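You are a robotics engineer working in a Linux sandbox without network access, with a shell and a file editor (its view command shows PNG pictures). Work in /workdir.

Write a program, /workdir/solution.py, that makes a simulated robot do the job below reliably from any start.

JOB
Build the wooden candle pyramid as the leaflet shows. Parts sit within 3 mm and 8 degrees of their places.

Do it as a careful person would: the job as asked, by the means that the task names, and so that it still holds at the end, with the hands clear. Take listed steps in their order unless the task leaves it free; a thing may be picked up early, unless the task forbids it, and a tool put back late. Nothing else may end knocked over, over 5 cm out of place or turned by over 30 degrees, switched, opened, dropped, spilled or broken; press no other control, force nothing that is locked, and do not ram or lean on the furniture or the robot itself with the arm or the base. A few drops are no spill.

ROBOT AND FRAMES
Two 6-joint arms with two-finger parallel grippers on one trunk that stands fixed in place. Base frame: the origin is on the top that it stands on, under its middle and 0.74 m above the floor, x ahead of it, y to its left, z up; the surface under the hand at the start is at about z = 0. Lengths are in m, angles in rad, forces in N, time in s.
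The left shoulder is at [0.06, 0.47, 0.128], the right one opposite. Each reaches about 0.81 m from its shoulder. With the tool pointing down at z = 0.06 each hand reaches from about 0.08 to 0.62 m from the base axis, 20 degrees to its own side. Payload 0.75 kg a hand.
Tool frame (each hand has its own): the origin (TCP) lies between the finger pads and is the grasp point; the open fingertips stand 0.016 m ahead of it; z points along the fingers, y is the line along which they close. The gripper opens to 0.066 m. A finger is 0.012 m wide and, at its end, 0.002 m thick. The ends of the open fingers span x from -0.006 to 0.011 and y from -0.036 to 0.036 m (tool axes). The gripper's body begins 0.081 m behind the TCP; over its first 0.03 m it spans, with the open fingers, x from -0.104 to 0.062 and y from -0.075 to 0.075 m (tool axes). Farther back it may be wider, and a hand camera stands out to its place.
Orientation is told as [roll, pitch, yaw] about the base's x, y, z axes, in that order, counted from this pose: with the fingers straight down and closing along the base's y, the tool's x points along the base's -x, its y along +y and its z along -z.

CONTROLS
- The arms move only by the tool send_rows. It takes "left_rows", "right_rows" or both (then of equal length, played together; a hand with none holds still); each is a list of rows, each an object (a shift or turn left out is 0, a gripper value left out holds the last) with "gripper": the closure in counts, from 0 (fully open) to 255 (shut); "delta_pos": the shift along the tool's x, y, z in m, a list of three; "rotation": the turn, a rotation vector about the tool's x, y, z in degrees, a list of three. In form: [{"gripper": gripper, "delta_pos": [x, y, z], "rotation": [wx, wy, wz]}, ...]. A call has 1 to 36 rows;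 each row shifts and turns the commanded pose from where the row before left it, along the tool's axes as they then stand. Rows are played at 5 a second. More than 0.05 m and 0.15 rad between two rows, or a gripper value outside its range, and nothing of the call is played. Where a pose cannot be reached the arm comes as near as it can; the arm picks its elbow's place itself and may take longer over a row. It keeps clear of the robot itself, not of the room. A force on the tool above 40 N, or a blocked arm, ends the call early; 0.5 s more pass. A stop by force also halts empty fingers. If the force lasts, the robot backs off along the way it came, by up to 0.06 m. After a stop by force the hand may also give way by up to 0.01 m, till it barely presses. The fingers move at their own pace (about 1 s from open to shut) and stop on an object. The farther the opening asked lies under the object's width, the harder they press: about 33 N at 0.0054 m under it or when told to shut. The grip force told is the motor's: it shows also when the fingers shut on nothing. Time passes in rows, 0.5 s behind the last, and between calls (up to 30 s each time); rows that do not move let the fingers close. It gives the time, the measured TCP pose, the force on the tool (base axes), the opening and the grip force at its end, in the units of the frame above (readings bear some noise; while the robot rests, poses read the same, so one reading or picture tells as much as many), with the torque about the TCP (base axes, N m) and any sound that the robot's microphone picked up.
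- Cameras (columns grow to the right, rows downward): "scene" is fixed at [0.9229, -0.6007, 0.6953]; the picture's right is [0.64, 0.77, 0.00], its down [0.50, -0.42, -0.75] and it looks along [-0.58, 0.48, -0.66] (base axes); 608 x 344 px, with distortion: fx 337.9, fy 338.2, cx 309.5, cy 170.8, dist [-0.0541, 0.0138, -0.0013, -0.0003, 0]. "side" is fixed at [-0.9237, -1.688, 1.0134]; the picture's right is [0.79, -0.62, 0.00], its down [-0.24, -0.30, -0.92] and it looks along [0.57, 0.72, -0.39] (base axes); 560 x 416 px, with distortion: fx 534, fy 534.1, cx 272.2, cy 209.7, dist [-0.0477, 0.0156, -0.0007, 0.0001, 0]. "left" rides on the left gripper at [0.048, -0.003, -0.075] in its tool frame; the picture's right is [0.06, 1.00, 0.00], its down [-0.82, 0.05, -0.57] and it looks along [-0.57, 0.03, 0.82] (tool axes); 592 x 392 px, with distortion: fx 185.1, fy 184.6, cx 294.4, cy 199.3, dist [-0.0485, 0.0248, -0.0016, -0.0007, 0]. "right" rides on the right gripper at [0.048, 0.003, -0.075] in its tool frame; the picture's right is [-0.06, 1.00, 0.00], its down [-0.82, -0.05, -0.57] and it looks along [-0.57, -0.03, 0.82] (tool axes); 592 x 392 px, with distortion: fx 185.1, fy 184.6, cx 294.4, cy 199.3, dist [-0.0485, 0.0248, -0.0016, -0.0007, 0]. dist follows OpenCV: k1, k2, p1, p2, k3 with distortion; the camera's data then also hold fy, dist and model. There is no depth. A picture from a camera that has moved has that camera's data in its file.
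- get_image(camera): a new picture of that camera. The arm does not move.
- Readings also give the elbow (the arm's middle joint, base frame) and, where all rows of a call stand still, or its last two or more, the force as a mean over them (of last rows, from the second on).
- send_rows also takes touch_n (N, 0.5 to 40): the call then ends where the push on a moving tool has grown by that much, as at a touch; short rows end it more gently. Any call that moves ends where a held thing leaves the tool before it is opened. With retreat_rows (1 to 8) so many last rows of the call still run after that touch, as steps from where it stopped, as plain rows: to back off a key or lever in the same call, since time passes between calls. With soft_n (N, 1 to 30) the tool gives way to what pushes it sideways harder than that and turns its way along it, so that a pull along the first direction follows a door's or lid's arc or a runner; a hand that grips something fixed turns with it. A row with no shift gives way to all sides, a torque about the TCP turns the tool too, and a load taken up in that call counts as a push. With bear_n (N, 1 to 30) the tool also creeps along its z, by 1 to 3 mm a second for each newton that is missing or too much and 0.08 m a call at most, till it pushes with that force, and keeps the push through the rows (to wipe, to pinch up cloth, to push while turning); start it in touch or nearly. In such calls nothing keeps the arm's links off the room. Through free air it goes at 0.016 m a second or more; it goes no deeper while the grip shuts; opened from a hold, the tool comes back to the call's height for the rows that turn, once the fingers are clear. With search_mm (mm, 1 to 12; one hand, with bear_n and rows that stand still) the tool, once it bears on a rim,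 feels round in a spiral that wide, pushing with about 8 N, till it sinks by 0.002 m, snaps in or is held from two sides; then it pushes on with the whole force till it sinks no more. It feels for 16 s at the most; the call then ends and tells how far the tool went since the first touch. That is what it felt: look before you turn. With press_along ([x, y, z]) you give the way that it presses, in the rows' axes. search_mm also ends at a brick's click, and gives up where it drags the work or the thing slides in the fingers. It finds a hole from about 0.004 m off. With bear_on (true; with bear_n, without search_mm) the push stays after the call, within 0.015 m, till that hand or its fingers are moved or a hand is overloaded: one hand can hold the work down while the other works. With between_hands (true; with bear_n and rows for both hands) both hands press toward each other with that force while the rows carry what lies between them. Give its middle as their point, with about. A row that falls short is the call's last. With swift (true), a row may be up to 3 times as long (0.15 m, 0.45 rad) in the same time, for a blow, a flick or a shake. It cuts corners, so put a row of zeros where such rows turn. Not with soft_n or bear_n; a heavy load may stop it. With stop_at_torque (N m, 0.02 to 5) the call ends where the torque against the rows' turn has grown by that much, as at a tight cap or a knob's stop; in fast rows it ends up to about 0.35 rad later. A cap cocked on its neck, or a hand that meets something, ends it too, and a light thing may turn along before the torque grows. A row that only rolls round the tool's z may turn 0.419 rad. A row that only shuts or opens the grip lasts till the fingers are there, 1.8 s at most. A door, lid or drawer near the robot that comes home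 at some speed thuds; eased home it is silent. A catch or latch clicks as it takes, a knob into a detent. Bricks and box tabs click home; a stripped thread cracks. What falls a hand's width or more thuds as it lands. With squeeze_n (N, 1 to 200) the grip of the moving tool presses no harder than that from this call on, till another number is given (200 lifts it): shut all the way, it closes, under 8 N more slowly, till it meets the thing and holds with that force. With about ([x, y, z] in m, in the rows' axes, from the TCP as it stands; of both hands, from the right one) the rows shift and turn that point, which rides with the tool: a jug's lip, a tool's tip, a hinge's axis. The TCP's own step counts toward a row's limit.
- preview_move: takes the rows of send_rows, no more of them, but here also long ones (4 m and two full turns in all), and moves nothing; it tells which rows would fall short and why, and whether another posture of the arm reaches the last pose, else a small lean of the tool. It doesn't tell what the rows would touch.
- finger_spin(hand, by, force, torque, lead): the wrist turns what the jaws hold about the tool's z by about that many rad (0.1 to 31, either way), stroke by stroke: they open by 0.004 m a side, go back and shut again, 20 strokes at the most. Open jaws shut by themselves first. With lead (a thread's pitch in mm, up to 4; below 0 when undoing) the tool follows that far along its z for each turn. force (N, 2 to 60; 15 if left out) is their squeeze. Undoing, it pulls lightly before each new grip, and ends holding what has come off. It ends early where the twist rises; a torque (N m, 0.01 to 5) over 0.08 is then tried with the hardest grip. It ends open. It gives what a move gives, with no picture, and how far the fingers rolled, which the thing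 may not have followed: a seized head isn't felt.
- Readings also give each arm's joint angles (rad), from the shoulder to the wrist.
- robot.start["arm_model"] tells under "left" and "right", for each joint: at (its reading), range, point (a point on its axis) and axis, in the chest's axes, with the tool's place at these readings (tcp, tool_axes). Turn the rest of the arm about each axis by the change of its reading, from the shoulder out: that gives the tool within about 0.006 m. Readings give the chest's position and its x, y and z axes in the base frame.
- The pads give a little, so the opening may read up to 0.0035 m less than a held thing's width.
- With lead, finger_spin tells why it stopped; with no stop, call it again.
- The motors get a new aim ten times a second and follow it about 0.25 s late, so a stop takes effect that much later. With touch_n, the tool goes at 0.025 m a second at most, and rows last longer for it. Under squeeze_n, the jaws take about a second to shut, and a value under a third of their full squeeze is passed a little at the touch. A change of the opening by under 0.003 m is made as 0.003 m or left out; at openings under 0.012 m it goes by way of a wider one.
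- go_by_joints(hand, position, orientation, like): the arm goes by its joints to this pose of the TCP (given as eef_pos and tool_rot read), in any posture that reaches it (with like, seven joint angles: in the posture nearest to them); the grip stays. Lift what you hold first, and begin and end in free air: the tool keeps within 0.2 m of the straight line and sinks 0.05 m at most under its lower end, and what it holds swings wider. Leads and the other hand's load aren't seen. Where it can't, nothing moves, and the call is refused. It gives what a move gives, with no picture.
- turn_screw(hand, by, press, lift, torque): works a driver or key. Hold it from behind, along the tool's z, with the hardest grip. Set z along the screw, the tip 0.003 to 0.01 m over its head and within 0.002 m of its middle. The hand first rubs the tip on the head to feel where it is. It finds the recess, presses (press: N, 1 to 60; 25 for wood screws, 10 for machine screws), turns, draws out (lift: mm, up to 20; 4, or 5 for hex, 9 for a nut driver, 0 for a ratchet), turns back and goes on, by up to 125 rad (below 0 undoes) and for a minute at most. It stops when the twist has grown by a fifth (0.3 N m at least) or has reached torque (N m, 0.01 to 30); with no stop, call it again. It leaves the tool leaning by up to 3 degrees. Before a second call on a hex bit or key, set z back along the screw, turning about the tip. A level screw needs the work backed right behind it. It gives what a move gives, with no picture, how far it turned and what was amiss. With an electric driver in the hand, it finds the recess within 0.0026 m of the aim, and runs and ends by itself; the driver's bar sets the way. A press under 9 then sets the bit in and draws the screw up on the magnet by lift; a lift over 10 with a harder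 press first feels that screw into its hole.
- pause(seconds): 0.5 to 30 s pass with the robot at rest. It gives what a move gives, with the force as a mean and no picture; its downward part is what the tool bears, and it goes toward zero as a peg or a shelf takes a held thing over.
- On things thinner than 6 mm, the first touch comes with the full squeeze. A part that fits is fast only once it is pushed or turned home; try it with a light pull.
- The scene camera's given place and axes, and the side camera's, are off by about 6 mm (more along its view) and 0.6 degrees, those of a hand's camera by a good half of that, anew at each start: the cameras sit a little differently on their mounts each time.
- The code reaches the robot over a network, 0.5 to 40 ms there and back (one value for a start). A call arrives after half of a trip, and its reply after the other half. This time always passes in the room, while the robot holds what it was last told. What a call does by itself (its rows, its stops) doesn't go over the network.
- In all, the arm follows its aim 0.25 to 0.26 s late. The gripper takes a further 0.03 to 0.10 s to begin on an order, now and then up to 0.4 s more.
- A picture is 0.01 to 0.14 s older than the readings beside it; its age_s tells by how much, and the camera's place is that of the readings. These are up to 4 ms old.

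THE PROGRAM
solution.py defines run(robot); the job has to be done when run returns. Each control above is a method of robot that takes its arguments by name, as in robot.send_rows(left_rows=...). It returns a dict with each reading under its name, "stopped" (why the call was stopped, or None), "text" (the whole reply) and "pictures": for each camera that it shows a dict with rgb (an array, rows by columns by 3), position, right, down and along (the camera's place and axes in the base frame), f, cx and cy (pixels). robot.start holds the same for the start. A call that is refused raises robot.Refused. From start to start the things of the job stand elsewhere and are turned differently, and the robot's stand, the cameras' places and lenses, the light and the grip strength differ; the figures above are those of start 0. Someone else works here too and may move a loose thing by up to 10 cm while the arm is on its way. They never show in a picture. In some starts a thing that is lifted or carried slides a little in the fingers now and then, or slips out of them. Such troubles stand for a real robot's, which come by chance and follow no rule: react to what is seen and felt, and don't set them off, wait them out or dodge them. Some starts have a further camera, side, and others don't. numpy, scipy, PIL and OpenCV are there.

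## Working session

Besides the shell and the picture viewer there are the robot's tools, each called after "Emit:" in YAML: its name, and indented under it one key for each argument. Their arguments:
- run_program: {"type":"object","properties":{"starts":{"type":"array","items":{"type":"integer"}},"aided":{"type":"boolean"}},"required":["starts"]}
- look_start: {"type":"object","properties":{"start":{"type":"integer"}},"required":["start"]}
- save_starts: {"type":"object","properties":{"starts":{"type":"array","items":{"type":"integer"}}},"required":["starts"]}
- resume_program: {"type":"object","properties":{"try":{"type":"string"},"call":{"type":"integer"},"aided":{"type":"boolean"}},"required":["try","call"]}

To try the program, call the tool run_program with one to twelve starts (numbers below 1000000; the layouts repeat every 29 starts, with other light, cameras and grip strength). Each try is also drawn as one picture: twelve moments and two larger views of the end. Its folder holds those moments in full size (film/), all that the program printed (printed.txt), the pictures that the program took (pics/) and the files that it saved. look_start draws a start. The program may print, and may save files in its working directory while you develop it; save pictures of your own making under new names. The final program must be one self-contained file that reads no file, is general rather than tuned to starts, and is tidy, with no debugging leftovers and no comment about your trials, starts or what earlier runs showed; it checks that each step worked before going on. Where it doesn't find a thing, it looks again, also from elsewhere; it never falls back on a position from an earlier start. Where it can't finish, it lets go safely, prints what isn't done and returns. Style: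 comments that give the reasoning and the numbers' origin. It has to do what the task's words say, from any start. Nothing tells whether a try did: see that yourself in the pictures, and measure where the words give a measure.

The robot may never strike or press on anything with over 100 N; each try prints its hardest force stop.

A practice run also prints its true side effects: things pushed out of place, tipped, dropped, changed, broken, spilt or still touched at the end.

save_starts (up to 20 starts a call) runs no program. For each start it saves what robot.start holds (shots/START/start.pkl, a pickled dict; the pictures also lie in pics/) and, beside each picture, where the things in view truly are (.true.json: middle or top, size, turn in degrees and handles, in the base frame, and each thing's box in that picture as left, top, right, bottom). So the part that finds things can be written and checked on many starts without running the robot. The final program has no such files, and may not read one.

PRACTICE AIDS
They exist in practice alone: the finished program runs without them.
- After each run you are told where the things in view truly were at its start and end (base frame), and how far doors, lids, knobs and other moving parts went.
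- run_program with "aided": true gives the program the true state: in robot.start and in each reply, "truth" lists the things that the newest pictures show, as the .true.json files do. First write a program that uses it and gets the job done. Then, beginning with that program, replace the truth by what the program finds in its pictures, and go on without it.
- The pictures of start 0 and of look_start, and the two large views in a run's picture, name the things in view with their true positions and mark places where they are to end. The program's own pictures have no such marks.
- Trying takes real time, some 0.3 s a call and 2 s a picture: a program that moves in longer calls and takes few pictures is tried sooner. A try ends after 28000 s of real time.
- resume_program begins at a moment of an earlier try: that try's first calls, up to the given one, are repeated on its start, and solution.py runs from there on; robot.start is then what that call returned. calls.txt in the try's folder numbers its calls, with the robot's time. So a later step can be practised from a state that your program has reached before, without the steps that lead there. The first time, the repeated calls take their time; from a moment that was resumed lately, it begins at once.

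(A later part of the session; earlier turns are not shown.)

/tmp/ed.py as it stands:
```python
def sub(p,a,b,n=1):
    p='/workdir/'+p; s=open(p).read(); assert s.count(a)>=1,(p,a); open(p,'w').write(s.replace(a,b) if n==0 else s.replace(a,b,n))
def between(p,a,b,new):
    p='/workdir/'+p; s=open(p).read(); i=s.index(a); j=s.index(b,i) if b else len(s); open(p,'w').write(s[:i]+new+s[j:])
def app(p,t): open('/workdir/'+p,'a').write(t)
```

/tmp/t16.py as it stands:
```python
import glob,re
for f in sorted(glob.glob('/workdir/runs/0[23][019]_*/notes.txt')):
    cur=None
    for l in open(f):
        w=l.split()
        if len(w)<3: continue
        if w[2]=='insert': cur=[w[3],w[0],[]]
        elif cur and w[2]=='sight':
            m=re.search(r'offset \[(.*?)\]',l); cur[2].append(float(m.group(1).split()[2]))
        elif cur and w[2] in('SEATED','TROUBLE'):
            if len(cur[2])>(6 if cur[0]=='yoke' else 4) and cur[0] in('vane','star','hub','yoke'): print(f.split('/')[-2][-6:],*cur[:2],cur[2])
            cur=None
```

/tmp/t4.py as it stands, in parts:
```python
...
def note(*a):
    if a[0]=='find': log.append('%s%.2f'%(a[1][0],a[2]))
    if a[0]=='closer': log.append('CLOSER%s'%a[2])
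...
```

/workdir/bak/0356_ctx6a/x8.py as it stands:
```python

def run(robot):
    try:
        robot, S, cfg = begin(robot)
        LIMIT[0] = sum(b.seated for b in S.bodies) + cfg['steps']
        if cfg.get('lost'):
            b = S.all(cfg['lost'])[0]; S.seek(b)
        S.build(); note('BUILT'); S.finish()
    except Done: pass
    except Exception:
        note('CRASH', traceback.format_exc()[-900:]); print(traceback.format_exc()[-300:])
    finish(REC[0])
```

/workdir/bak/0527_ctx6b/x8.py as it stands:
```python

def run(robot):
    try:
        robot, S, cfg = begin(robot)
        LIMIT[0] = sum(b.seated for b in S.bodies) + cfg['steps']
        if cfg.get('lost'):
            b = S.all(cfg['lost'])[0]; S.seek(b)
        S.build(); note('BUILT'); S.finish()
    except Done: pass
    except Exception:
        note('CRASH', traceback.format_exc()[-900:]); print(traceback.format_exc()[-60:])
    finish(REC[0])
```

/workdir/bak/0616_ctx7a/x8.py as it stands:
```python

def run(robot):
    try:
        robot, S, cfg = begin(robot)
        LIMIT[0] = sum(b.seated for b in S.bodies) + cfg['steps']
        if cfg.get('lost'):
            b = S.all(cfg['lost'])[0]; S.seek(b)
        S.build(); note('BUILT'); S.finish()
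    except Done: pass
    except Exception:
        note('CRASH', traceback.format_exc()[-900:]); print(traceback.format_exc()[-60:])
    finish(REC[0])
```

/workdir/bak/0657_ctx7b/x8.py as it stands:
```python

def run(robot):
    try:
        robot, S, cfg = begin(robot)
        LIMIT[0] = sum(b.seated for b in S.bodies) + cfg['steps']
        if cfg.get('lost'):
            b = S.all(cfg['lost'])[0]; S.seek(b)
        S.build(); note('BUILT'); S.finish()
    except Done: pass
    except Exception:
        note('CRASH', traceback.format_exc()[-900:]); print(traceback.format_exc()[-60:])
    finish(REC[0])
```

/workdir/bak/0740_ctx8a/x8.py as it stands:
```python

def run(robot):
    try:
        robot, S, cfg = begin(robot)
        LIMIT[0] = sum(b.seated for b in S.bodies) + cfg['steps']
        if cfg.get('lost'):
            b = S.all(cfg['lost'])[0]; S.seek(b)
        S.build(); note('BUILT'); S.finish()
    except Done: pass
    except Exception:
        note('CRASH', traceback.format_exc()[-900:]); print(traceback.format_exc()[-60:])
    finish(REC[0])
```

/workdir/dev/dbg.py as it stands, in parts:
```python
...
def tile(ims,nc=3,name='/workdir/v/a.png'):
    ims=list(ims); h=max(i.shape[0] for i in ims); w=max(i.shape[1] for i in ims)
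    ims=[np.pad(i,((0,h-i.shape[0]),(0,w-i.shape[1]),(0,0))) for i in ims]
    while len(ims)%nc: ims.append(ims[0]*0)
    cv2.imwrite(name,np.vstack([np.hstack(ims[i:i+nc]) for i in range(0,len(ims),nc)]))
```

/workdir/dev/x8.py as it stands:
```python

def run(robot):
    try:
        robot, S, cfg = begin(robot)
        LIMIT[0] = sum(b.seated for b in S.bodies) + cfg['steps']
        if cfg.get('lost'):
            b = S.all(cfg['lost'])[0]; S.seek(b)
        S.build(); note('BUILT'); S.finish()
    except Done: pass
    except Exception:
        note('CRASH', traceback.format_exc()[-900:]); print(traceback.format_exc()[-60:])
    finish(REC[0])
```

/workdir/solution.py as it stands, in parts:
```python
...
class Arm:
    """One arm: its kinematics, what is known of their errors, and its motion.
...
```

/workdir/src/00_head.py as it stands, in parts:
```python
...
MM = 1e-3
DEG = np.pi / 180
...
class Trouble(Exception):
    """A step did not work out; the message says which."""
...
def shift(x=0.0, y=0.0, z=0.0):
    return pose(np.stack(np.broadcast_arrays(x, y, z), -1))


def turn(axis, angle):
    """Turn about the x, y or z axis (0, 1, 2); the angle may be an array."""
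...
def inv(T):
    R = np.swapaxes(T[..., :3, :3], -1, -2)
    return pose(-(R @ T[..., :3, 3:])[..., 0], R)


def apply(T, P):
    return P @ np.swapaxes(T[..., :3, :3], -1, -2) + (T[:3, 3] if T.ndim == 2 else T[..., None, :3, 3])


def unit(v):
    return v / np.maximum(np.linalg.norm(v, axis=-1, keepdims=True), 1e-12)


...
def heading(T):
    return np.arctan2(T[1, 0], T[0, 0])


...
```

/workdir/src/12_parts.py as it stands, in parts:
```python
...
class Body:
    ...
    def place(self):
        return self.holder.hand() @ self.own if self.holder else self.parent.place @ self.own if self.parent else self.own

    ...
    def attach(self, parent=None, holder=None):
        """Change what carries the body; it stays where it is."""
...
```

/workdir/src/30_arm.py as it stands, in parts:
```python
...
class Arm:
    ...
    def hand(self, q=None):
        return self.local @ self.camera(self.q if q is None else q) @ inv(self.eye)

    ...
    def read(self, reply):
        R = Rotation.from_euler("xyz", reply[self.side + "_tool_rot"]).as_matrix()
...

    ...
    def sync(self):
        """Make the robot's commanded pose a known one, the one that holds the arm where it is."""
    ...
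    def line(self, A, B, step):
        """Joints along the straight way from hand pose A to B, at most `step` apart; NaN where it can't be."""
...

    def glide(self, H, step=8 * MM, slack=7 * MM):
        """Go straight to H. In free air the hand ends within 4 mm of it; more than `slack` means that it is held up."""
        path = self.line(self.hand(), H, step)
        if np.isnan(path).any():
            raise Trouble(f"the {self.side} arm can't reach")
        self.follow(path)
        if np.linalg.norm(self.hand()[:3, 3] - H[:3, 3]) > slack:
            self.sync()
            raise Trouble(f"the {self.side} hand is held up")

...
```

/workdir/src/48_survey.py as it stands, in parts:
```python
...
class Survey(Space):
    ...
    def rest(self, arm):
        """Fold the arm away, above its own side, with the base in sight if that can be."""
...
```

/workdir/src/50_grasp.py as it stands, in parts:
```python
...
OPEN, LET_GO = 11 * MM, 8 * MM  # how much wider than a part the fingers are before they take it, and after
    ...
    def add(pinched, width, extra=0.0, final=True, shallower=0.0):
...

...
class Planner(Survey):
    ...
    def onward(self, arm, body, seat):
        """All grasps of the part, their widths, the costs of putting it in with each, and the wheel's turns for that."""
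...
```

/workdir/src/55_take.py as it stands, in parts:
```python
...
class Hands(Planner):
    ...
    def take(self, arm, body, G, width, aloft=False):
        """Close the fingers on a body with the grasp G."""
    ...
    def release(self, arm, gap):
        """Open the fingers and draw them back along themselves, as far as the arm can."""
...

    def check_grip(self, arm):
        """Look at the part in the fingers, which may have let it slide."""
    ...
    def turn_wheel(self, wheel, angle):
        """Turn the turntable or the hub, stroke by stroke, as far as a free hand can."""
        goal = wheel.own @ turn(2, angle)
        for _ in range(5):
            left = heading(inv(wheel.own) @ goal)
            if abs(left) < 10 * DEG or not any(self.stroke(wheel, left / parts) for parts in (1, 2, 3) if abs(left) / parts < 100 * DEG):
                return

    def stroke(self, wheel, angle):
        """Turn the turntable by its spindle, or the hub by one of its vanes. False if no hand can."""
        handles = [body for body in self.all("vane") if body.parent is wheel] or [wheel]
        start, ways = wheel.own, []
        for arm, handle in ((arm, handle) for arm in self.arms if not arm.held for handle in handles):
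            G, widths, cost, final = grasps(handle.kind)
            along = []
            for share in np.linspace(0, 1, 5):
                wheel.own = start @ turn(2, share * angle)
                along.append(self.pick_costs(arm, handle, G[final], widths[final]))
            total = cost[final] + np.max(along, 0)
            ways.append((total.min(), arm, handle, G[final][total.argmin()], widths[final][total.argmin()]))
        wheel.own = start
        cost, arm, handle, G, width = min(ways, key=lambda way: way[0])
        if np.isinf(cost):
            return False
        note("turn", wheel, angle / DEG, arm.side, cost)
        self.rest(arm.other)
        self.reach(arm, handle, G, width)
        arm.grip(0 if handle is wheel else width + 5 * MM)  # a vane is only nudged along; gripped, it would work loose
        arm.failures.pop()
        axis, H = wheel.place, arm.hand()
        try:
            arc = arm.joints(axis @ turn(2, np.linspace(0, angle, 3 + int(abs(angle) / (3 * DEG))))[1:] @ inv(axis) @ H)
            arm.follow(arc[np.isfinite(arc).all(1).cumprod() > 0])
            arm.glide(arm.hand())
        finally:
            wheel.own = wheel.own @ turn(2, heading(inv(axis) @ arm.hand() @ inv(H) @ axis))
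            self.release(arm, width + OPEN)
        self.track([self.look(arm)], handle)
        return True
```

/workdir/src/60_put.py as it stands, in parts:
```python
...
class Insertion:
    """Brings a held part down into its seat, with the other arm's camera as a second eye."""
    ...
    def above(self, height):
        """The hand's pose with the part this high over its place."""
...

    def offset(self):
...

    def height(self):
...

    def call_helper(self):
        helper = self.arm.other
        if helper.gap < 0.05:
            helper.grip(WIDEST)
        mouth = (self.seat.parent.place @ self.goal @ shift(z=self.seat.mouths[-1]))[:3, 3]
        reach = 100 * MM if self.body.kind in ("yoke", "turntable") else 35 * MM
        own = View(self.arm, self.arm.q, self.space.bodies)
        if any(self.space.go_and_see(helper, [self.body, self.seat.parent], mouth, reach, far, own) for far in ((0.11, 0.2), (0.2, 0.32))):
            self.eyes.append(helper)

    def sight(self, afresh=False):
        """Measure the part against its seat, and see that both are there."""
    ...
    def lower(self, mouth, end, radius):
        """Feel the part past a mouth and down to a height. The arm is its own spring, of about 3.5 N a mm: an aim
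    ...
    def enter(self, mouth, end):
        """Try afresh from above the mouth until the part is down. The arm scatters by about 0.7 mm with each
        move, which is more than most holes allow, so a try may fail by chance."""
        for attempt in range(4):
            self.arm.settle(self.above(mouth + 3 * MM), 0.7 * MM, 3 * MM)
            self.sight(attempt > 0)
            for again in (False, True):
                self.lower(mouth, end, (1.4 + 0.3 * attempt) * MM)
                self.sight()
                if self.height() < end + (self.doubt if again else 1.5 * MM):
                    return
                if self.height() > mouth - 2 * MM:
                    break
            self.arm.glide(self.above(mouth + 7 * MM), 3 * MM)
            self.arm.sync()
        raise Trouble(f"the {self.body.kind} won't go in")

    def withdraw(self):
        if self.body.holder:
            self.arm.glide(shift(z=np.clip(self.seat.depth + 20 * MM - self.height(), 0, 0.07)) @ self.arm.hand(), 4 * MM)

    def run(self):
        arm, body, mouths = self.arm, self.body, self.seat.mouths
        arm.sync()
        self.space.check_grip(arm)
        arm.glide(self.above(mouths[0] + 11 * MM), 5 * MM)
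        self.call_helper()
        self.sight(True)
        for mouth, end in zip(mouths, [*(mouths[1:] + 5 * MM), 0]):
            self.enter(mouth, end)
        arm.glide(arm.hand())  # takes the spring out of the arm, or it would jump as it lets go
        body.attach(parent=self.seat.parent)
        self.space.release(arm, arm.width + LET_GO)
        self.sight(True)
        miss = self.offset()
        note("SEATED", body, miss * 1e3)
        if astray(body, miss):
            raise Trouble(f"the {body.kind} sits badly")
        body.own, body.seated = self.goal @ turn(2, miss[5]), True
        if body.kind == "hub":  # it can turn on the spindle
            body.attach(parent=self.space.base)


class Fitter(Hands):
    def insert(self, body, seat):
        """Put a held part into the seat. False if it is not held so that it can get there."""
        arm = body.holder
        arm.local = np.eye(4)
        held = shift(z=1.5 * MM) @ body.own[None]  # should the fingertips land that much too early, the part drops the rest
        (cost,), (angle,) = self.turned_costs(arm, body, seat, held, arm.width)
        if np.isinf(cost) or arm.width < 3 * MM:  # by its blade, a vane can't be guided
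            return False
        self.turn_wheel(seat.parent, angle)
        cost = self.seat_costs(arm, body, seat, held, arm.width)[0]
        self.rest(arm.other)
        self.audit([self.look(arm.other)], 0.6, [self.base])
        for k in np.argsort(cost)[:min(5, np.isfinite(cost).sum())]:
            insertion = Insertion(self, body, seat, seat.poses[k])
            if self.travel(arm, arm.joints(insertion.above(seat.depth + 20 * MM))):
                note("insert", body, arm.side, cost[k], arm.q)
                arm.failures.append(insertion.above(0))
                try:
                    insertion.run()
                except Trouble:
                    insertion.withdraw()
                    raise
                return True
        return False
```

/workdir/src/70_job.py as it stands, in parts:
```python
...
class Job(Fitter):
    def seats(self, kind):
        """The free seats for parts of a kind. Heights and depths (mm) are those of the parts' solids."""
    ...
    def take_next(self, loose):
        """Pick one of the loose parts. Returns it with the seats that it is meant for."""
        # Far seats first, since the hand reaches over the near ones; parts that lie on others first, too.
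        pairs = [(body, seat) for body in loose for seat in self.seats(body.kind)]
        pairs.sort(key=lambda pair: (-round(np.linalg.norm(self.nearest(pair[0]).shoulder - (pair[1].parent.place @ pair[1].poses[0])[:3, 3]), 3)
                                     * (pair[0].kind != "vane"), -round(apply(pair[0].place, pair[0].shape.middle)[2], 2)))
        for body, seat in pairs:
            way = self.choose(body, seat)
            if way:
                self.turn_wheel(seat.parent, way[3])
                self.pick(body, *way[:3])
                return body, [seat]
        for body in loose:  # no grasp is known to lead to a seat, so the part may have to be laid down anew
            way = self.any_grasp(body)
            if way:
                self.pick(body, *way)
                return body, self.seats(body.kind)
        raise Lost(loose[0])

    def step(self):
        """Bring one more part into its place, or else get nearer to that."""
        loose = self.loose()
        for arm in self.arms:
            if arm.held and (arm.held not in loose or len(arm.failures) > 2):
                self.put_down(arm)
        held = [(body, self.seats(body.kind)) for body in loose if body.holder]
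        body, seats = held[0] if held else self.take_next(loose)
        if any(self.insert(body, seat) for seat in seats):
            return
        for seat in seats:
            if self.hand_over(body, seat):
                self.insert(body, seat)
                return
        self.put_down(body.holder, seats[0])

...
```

```bash
cd /workdir; sed -i "s/0\[23\]\[019\]_/0[23][019]_/; s/elif cur and w\[2\]=='sight':/elif cur and w[2]=='sight' and 'offset [' in l:/" /tmp/t16.py; python3 /tmp/t16.py | cut -c1-150; ./show 031_start83 . 170 385 400; ./show 031_start83 . 170 414 434
```

```text
tart72 vane 831 [28.2, 22.8, 16.3, 20.9, 0.4, 0.4]
tart76 vane 785 [27.8, 22.3, 15.9, 21.3, 0.2, 0.2]
tart83 vane 669 [28.7, 19.1, 1.9, 0.5, 0.7]
tart83 star 1049 [19.3, 14.0, 2.5, 2.3, -0.4]
tart85 vane 730 [27.4, 21.5, 17.6, 20.0, 0.3, 0.2]
tart85 vane 922 [31.7, 19.3, 17.4, 21.1, 0.0, 0.2]
tart86 yoke 492 [58.4, 47.7, 20.8, 16.8, 17.6, 7.6, 0.7, 0.2]
tart86 vane 702 [32.9, 20.6, 5.3, 5.4, 20.6]
tart97 yoke 484 [55.9, 46.1, 42.3, 45.9, 17.5, 17.1, 0.1, 0.1]
387  sight bas 0.61/289 can 0.70/107 offset [-0.3 0.4 14.1 -0.9 12.5 -1.2] grip [-0.0 0.1 -0.2 -1.2 6.7 0.1] parent [-0.0 -0.1 -0.1 -0.8 0.7 0.9]
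388  down 8.5 [-0.7 1.4 11.5 4.6 8.6 -3.7] [5.7 -4.7 2.9]
389  wiggled [-0.2 -0.4 4.3 -3.8 2.7 -4.5] [10.6 -7.9 -0.6]
390  down -0.686 [-0.5 0.1 -0.5 -0.1 2.6 -2.5] [5.6 -4.2 0.1]
392  sight bas 0.59/289 can 0.70/74 offset [-0.6 -0.1 -0.5 -0.7 5.5 -1.5] grip [-0.2 -0.2 0.2 -2.5 3.5 0.0] parent [0.2 -0.0 0.2 1.3 -1.4 -1.0]
396  TROUBLE the left hand is held up
396  pick candle left 20 [-0.0 0.0 55.8] 13.4
400  track candle 1 0.719 49.5 [0.2 0.1 -0.3 1.9 1.0 -4.0] -7.72e-06
400  audit bas 0.63/136 pil 0.59/117 pil 0.17/36 can 0.72/50 tur 0.88/13 bel 0.55/29 van 0.69/23
400  confirm pillar 0.291 35.8
400  confirm base 0.636 137
400  confirm pillar 0.294 35.8
400  TROUBLE the pillar is not where it was
416  track candle 1 0.684 37.2 [-0.7 -0.5 -1.0 2.0 1.1 2.9] -0.000341
416  audit bas 0.49/237 pil 0.43/46 pil 0.44/29 can 0.69/35 sta 0.69/26 tur 0.62/193 tre 0.45/21 bel 0.44/38
420  track candle 2 0.621 48.1 [0.0 0.4 0.1 0.4 -0.2 -1.0] 0.000189
426  at grasp [0.2 2.0 -0.2 -3.1 1.6 1.9]
427  shut 12.8 13.4
430  TROUBLE the left hand is held up
431  audit bas 0.45/51
432  insert candle left 0.95 [-0.7 0.2 1.9 -0.8 0.7 1.4]
434  grip candle 0.452 57.8 [0.1 0.1 -0.8 -8.2 -23.1 7.0]
```

```bash
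cd /workdir; cat > /tmp/t17.py <<'E'
exec(open('/workdir/dev/logs.py').read())
run,side,lo,hi=sys.argv[1],sys.argv[2],int(sys.argv[3]),int(sys.argv[4])
L=pickle.load(open(f'/workdir/runs/{run}/log.pkl','rb'))
for e in L['log']:
    if lo<=e['n']<=hi and e['name']!='get_image':
        r=e['rep']; rows=e['kw'].get(side+'_rows',[])
        print(e['n'],e['name'][:4],len(rows),np.round(np.sum([x['delta_pos'] for x in rows],0)*1e3,1) if rows else '',np.round(np.array(r[side+'_eef_pos'])*1e3,1),r[side+'_ft_force'],r[side+'_finger_gap'],np.round(r[side+'_joint angles'],2),r[side+'_elbow'])
E
python3 /tmp/t17.py 031_start83 left 390 396;  python3 /tmp/t17.py 031_start83 left 424 430; ./show 031_start83 'insert' 170 360 470;  ./pic 0.8 031_83:392 031_83:420
```

```text
390 send 5 [ 7.4 -0.   8.4] [476.7  27.4  80.7] [5.6, -4.2, 0.1] 0.0127 [ 0.61  0.96  0.    0.67  0.66  1.45 -1.5 ] [0.2878, 0.3089, 0.2528]
393 send 3 [3.  0.  3.3] [476.8  27.5  80.9] [0.0, 1.3, -1.2] 0.0127 [ 0.61  0.96  0.    0.67  0.66  1.45 -1.5 ] [0.2878, 0.3089, 0.2528]
394 send 3 [0. 0. 0.] [477.7  27.9  82.7] [-3.3, 2.1, -0.9] 0.0217 [ 0.61  0.96  0.    0.66  0.66  1.45 -1.5 ] [0.2878, 0.3089, 0.2528]
395 send 10 [ -2.9   1.9 -52.4] [491.4  52.7 124.6] [4.4, -3.2, 0.7] 0.0217 [ 0.56  0.92  0.    0.58  0.65  1.56 -1.48] [0.2919, 0.3229, 0.2621]
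396 go_b 0  [491.8  53.1 124.3] [-2.6, 1.1, -1.6] 0.0217 [ 0.56  0.92  0.    0.58  0.65  1.56 -1.48] [0.2919, 0.3229, 0.2621]
424 send 5 [ 9.5 -2.  23.9] [478.   28.8  70.2] [-2.5, 1.9, 0.3] 0.0248 [ 0.61  0.96  0.    0.68  0.67  1.43 -1.52] [0.2901, 0.31, 0.2499]
425 send 3 [ -8.6   0.3 -10.5] [476.4  29.6  68. ] [10.5, -7.4, -0.2] 0.0248 [ 0.61  0.95  0.    0.72  0.67  1.42 -1.53] [0.2891, 0.3099, 0.2529]
426 send 3 [ 6.6 -0.1  8.1] [475.3  28.9  71. ] [5.9, -3.4, 0.4] 0.0248 [ 0.61  0.95  0.    0.71  0.68  1.42 -1.53] [0.2891, 0.3099, 0.2529]
427 send 3 [0. 0. 0.] [475.5  28.8  69.4] [3.9, -2.9, 0.3] 0.0128 [ 0.61  0.95  0.    0.71  0.68  1.42 -1.53] [0.2888, 0.31, 0.2539]
428 send 7 [-18.2  -0.7 -22.3] [476.6  27.9  94.1] [2.0, -1.6, -1.2] 0.0128 [ 0.61  0.94  0.    0.66  0.67  1.46 -1.49] [0.287, 0.3111, 0.2572]
429 send 5 [-10.2   0.6 -12.3] [477.4  27.  125.4] [-10.2, 6.8, -2.7] 0.0128 [ 0.61  0.94  0.    0.55  0.67  1.54 -1.43] [0.287, 0.3111, 0.2572]
430 go_b 0  [478.1  27.6 124.7] [-3.7, 2.9, -2.4] 0.0128 [ 0.61  0.94  0.    0.55  0.66  1.54 -1.43] [0.287, 0.3111, 0.256]
378  insert candle left 1.85 [-0.6 1.0 0.6 -0.6 1.5 1.4]
432  insert candle left 0.95 [-0.7 0.2 1.9 -0.8 0.7 1.4]
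```

```bash
cd /workdir; cat > /tmp/e6.py <<'E'
exec(open('/tmp/ed.py').read())
sub('src/30_arm.py','''        """Go straight to H. In free air the hand ends within 4 mm of it; more than `slack` means that it is held up."""
        path = self.line(self.hand(), H, step)
''','''        """Go straight to H. In free air the hand ends within 4 mm of it, or twice that if the arm is stretched out;
        `slack` short of it means that it is held up."""
        path, way = self.line(self.hand(), H, step), unit((H - self.hand())[:3, 3])
''')
sub('src/30_arm.py','''        if np.linalg.norm(self.hand()[:3, 3] - H[:3, 3]) > slack:
''','''        miss = (H - self.hand())[:3, 3]
        if max(miss @ way, np.linalg.norm(miss) / 2) > slack:
''')
sub('src/60_put.py','''    def call_helper(self):''','''    def caught(self):
        """Whether a vane is so deep in its slot that it could lift the hub off the spindle if it were pulled."""
        return self.body.kind == "vane" and self.height() < self.seat.depth - 5 * MM

    def call_helper(self):''')
sub('src/60_put.py','''                if self.height() < end + (self.doubt if again else 1.5 * MM):
''','''                if self.height() < end + (self.doubt if again else 1.5 * MM) or self.caught():
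''')
between('src/60_put.py','''    def withdraw(self):''','''        miss = self.offset()
''','''    def bring_down(self):
        arm, mouths = self.arm, self.seat.mouths
        if self.caught():
            self.call_helper()
            self.sight()
            return self.lower(mouths[0], 0, 1.4 * MM)
        arm.sync()
        self.space.check_grip(arm)
        arm.glide(self.above(mouths[0] + 11 * MM), 5 * MM)
        self.call_helper()
        self.sight(True)
        for mouth, end in zip(mouths, [*(mouths[1:] + 5 * MM), 0]):
            self.enter(mouth, end)

    def let_go(self):
        self.arm.glide(self.arm.hand())  # takes the spring out of the arm, or it would jump as it lets go
        self.body.attach(parent=self.seat.parent)
        self.space.release(self.arm, self.arm.width + LET_GO)

    def run(self):
        arm, body = self.arm, self.body
        arm.failures.append(self.above(0))
        try:
            self.bring_down()
        except Trouble:
            if body.holder and self.caught():
                self.let_go()
            elif body.holder:
                arm.glide(shift(z=np.clip(self.seat.depth + 20 * MM - self.height(), 0, 0.07)) @ arm.hand(), 4 * MM)
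            raise
        self.let_go()
        self.sight(True)
''')
between('src/60_put.py','''                arm.failures.append(insertion.above(0))
''',None,'''                insertion.run()
                return True
        return False

    def push_home(self, body, seat):
        """Take a new hold on a vane that is stuck in its slot, and press it down."""
        seat.poses = seat.poses[[np.linalg.norm(seat.poses[:, :3, 3] - body.own[:3, 3], axis=1).argmin()]]
        ways = [(arm, *self.onward(arm, body, seat)) for arm in self.arms if not arm.held]
        arm, G, widths, cost, angles = min(ways, key=lambda way: way[3].min())
        k = cost.argmin()
        if np.isinf(cost[k]):
            raise Trouble("no hand gets at a vane that is stuck")
        note("push", body, arm.side, body.own[2, 3] * 1e3 - 38)
        self.turn_wheel(seat.parent, angles[k])
        self.rest(arm.other)
        self.take(arm, body, G[k], widths[k])
        Insertion(self, body, seat, seat.poses[0]).run()
''')
sub('src/60_put.py',"# should the fingertips land that much too early, the part drops the rest","# the fingertips may land that much too early")
sub('src/70_job.py','''        held = [(body, self.seats(body.kind)) for body in loose if body.holder]
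''','''        for body in loose:
            if body.kind == "vane" and body.parent:
                return self.push_home(body, *self.seats("vane"))
        held = [(body, self.seats(body.kind)) for body in loose if body.holder]
''')
sub('rep',"elif k=='down!': out.append('v')","elif k=='down!': out.append('v')\n        elif k in('push','closer','DROP'): out.append(' @%d:%s %s'%(n,k.upper(),w[3]))")
E
python3 /tmp/e6.py; ./show 031_start99 . 190 134 168; ./show 031_start99 . 190 690 720;  ./show 031_start80 . 190 851 890
```

```text
135  insert snowman left 1.43 [-1.3 0.8 1.0 0.8 1.1 -1.4]
137  grip snowman 0.525 74.1 [-0.0 -0.0 0.2 0.6 -3.2 -0.7]
141  sight tur 0.47/611 bas 0.44/545 sno 0.43/136 offset [-0.4 4.4 17.1 -14.8 3.7 21.2] grip [-0.4 3.0 0.7 -14.7 3.6 17.7] parent [0.0 -0.1 -0.3 2.0 2.8 2.1]
146  sight tur 0.47/566 bas 0.44/534 sno 0.43/138 offset [-0.2 -0.5 8.5 -12.5 1.1 1.9] grip [0.1 -0.2 -0.0 -8.2 -2.5 -0.3] parent [-0.4 0.1 -0.0 1.9 1.2 -1.6]
147  down 3.3 [-1.1 1.4 2.6 1.9 0.9 -8.7] [0.3 -2.4 1.0]
148  down -1.5 [-1.0 0.2 -0.4 1.1 4.7 -0.0] [-0.200 0.600 0.300]
150  sight tur 0.23/511 bas 0.44/522 sno 0.51/121 offset [-1.0 -1.3 -0.7 -1.4 18.6 29.8] grip [-0.3 -0.7 0.0 -3.3 7.6 0.7] parent [0.0 -0.4 0.6 5.9 -2.6 -29.1]
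151  TROUBLE the turntable is not where it was
165  confirm base 0.63 707
165  confirm turntable 0.772 467
165  turn turntable -60 right 1.08
167  track turntable 1 0.765 238 [0.0 -0.2 0.7 -1.2 2.7 0.0] -0.0323
167  audit bas 0.70/315
691  grip vane 0.738 138 [-0.0 0.1 0.7 8.9 8.7 4.5]
693  meet [0.178 0.115 0.181] 30
694  grip vane 0.712 151 [0.1 -0.1 0.1 4.0 -2.3 4.3]
696  track vane 1 0.594 113 [3.5 -0.0 -1.5 -3.6 27.9 30.6] 1.75
696  audit can 0.74/36 yok 0.04/34 van 0.60/114
696  confirm yoke 0.659 27.7
701  track vane 2 0.116 71.4 [0.1 0.2 -0.1 9.1 -5.2 -5.6] -0.324
701  TROUBLE the vane is not where it was
705  meet [0.184 0.127 0.131] 30
706  grip vane 0.344 142 [-1.2 1.4 6.5 -34.7 63.1 -6.3]
709  track vane 1 0.533 120 [-0.9 -5.9 -0.8 -11.8 -3.7 -25.1] -1.44
709  audit van 0.55/121
714  track vane 2 0.503 73.6 [0.4 0.8 0.0 -1.6 -2.0 -48.1] -2.75
718  at grasp [0.0 0.3 -0.2 -2.1 0.2 -2.4]
719  shut 7 7.7
851  sight hub 0.74/203 bas 0.55/83 van 0.77/147 offset [0.7 -0.2 0.4 -6.7 33.6 -11.9] grip [0.4 -0.3 0.1 -10.5 49.3 1.6] parent [0.2 -0.1 0.1 16.3 -3.7 -1.0]
851  SEATED vane [0.7 -0.2 0.4 -6.7 33.6 -11.9]
851  CHECKPOINT 17
851  turn hub -90 left 1.44
855  track vane 1 0.691 466 [0.3 -0.6 0.4 0.4 1.0 -1.6] 0.36
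855  audit bas 0.55/17 pil 0.65/26 pil 0.67/55 yok 0.58/149 hub 0.74/42 bel 0.53/15 van 0.71/118 van 0.70/34 van 0.75/100 van 0.68/124 van 0.83/44 sno 0.61/49
859  track vane 2 0.763 383 [0.1 0.0 -0.0 -2.0 -0.2 1.5] -0.427
863  at grasp [0.2 0.1 0.0 0.9 2.5 0.7]
869  track vane 1 0.569 422 [0.0 0.5 0.0 4.2 -0.7 0.6] 10.8
869  turn hub -10.5 left 1.27
872  track vane 1 0.656 534 [-0.4 0.1 0.1 -3.0 1.7 -3.0] -0.881
872  audit bas 0.59/38 pil 0.64/41 can 0.81/28 tur 0.30/10 yok 0.74/103 hub 0.74/113 bel 0.04/12 van 0.66/91 van 0.81/77 van 0.19/59 van 0.62/86 van 0.77/101
872  confirm vane 0.275 60.8
872  confirm hub 0.66 532
872  confirm vane 0.307 74.8
872  TROUBLE the vane is not where it was
885  confirm base 0.546 346
885  confirm hub 0.68 1.15e+03
885  confirm vane 0.752 179
885  pick vane left 118 [64.0 -7.0 4.3] 2.6
887  track vane 1 0.733 94.4 [0.3 0.8 -0.3 -0.4 -1.0 6.8] 0.388
887  audit pil 0.62/32 can 0.64/45 van 0.73/92
```

```bash
cd /workdir; cat > /tmp/e7.py <<'E'
exec(open('/tmp/ed.py').read())
sub('src/55_take.py','''        start, ways = wheel.own, []
''','''        backlash = 9 * DEG * np.sign(angle) * (wheel not in handles)  # of a bar between fingers that don't grip it
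        start, ways = wheel.own, []
''')
sub('src/55_take.py','''            for share in np.linspace(0, 1, 5):
                wheel.own = start @ turn(2, share * angle)
''','''            for turned in np.linspace(0, angle + backlash, 5):
                wheel.own = start @ turn(2, turned)
''')
sub('src/55_take.py','np.linspace(0, angle, 3 + int(abs(angle) / (3 * DEG)))','np.linspace(0, angle + backlash, 6 + int(abs(angle) / (3 * DEG)))')
sub('src/55_take.py','heading(inv(axis) @ arm.hand() @ inv(H) @ axis))','heading(inv(axis) @ arm.hand() @ inv(H) @ axis) - backlash)')
sub('src/55_take.py','if abs(left) < 10 * DEG or','if abs(left) < 12 * DEG or')
E
python3 /tmp/e7.py; ./save ctx8b; grep -l "left the tool" runs/*/notes.txt; for f in $(grep -l "left the tool" runs/*/notes.txt); do grep -B4 "left the tool" $f | cut -c1-220; done | tail -40; ls runs | wc -l; du -sh runs
```

```text
runs/018_start7/notes.txt
runs/026_start7/notes.txt
463   27 track yoke 2 0.574 518 [-0.3 -0.2 0.1 0.9 -3.0 1.7]
469   27 at grasp [-0.7 -0.5 -0.4 -1.9 -4.7 -6.2]
470   27 shut 21 21.8
473   27 grip yoke 1.14 0.59 135 [0.5 -0.0 0.0 3.5 -3.9 0.6]
474   28 STOPPED stopped in row 5 (right hand): the held thing left the tool; the commanded pose is now the measured one
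546    3 grip hub 0.861 0.608 173 [-0.0 -0.0 0.1 -2.8 3.3 -0.3]
546    3 gap 14.4 982 23.9 [-0.0 -0.2 50.4]
548    3 grip hub 0.97 0.676 170 [0.1 0.0 -0.1 2.9 -3.3 0.0]
548    3 gap 14.4 986 23.7 [-0.0 -0.1 50.4]
549    3 STOPPED stopped in row 7 (right hand): the held thing left the tool; the commanded pose is now the measured one
73
7.3G	runs
```

```bash
cd /workdir; cat > dev/drop.py <<'E'

# ---- dev overlay: let parts fall on purpose, to practise the recovery
DROPS = dict(armed=None, done=set(), rng=None)
_pick = Hands.pick
def pick(s, body, arm, *a):
    _pick(s, body, arm, *a)
    if DROPS['rng'] is None: DROPS['rng'] = np.random.default_rng(int(os.getcwd().split('start')[-1].split('_')[0]) + 1000 * json.load(open('/workdir/dev/cfg.json')).get('seed', 0))
    if os.getcwd().endswith('start7'): return
    p = dict(vane=0.12, pillar=0.2, candle=0.2).get(body.kind, 0.33)
    if body not in DROPS['done'] and DROPS['rng'].random() < p: DROPS['armed'] = body
    DROPS['done'].add(body)
Hands.pick = pick
_send = Arm.send
def send(s, aims, grip=None, **o):
    if s.held and s.held is DROPS['armed'] and len(aims) > 7:
        DROPS['armed'] = None; k = min(DROPS['rng'].integers(2, 10), len(aims) - 3); body = s.held
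        _send(s, aims[:k]); note('DROP', body, apply(body.place, body.shape.middle))
        _send(s, aims[k:k + 2], 0); _send(s, np.tile(s.aim, (6, 1)), 255); note('NOT DROPPED'); return _send(s, aims[k + 2:])
    return _send(s, aims, grip, **o)
Arm.send = send
_seek = Job.seek
def seek(s, body):
    try: _seek(s, body)
    finally: note('truth', *[(np.round(t['centre'], 3).tolist()) for t in REC[0].truth or [] if body.kind in t['name'] and np.linalg.norm(np.array(t['centre'][:2]) - s.base.place[:2, 3]) > -1])
Job.seek = seek
E
cat dev/x8.py >> dev/drop.py; ./cfg x 0 99 dev/drop.py; ./dd 030_start71:817; rm -rf runs/0[01][0-9]_*/pics runs/0[01][0-9]_*/film 2>/dev/null; df -h /workdir | tail -1
```

```text
030_start71:817 ok 17s rows 1131  TURN-89l van:l2.2 TURN89l van:r>3.0.
/dev/vda        252G  8.6G   73G  11% /
```

```bash
cd /workdir && ls && wc -l src/*.py && cat dev/drop.py && cat cfg && cat rep | head -60
```

```text
bak
cfg
dd
dev
lay.py
mk
pic
pics
rep
runs
save
sheet
shots
show
solution.py
src
start0
v
    88 src/00_head.py
   171 src/10_shape.py
    98 src/12_parts.py
   276 src/20_vision.py
   195 src/30_arm.py
   184 src/40_space.py
    79 src/45_calibrate.py
   279 src/46_find.py
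   194 src/48_survey.py
   231 src/50_grasp.py
   190 src/55_take.py
   182 src/60_put.py
   218 src/70_job.py
  2385 total

# ---- dev overlay: let parts fall on purpose, to practise the recovery
DROPS = dict(armed=None, done=set(), rng=None)
_pick = Hands.pick
def pick(s, body, arm, *a):
    _pick(s, body, arm, *a)
    if DROPS['rng'] is None: DROPS['rng'] = np.random.default_rng(int(os.getcwd().split('start')[-1].split('_')[0]) + 1000 * json.load(open('/workdir/dev/cfg.json')).get('seed', 0))
    if os.getcwd().endswith('start7'): return
    p = dict(vane=0.12, pillar=0.2, candle=0.2).get(body.kind, 0.33)
    if body not in DROPS['done'] and DROPS['rng'].random() < p: DROPS['armed'] = body
    DROPS['done'].add(body)
Hands.pick = pick
_send = Arm.send
def send(s, aims, grip=None, **o):
    if s.held and s.held is DROPS['armed'] and len(aims) > 7:
        DROPS['armed'] = None; k = min(DROPS['rng'].integers(2, 10), len(aims) - 3); body = s.held
        _send(s, aims[:k]); note('DROP', body, apply(body.place, body.shape.middle))
        _send(s, aims[k:k + 2], 0); _send(s, np.tile(s.aim, (6, 1)), 255); note('NOT DROPPED'); return _send(s, aims[k + 2:])
    return _send(s, aims, grip, **o)
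Arm.send = send
_seek = Job.seek
def seek(s, body):
    try: _seek(s, body)
    finally: note('truth', *[(np.round(t['centre'], 3).tolist()) for t in REC[0].truth or [] if body.kind in t['name'] and np.linalg.norm(np.array(t['centre'][:2]) - s.base.place[:2, 3]) > -1])
Job.seek = seek

def run(robot):
    try:
        robot, S, cfg = begin(robot)
        LIMIT[0] = sum(b.seated for b in S.bodies) + cfg['steps']
        if cfg.get('lost'):
            b = S.all(cfg['lost'])[0]; S.seek(b)
        S.build(); note('BUILT'); S.finish()
    except Done: pass
    except Exception:
        note('CRASH', traceback.format_exc()[-900:]); print(traceback.format_exc()[-60:])
    finish(REC[0])
#!/bin/bash
# cfg try call steps [overlay]
cd /workdir; echo "{\"try\": \"$1\", \"call\": $2, \"steps\": $3}" > dev/cfg.json; ./mk dev/dbg.py dev/rec.py dev/hooks.py ${4:-dev/x8.py}; python3 -c "import solution"
#!/usr/bin/env python3
import sys,glob,re
for d in sorted(glob.glob(f'/workdir/runs/{sys.argv[1]}_*')):
    out=[];last=0
    for l in open(d+'/notes.txt'):
        w=l.split()
        if len(w)<3 or not w[0].isdigit(): continue
        n,k=int(w[0]),w[2]
        if k=='pick': out.append(' '+w[3][:3]+w[4][0].upper()); 
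        elif k=='meet': out.append('>')
        elif k=='CHECKPOINT':
            if w[3]!='0' and n-last>70 and last: out.append('(%d)'%(n-last))
            if w[3]=='0': out.append('S%d'%n)
            last=n
        elif k=='turn': out.append(' @%d:TURN%s%s'%(n,w[4],w[5][0]))
        elif k=='down!': out.append('v')
        elif k in('push','closer','DROP'): out.append(' @%d:%s %s'%(n,k.upper(),w[3]))
        elif k=='TROUBLE': out.append(' [%d %s]'%(n,' '.join(w[3:]).replace('the ','').replace('is not where it was','LOST')))
        elif k in('STOPPED','SHORT','SOUND'): out.append(' {%d %s %s}'%(n,k,' '.join(w[3:])[-45:] if k!='STOPPED' else ' '.join(w[3:])[:60]))
        elif k=='found': out.append(' <found %s>'%' '.join(w[3:8]))
        elif k in('BUILT','CRASH','TIMEOUT'): out.append(' '+k)
    s=''.join(out); s=re.sub(r'( (tur|tre|sno|bel|pil|can|yok|hub|van|sta)[LR]>?){3,}(?= )',lambda m:' ..%d..%s'%(m.group(0).count(' '),m.group(1)),s)
    print(d.split('_')[-1],s[:int(sys.argv[2]) if len(sys.argv)>2 else 900])
```

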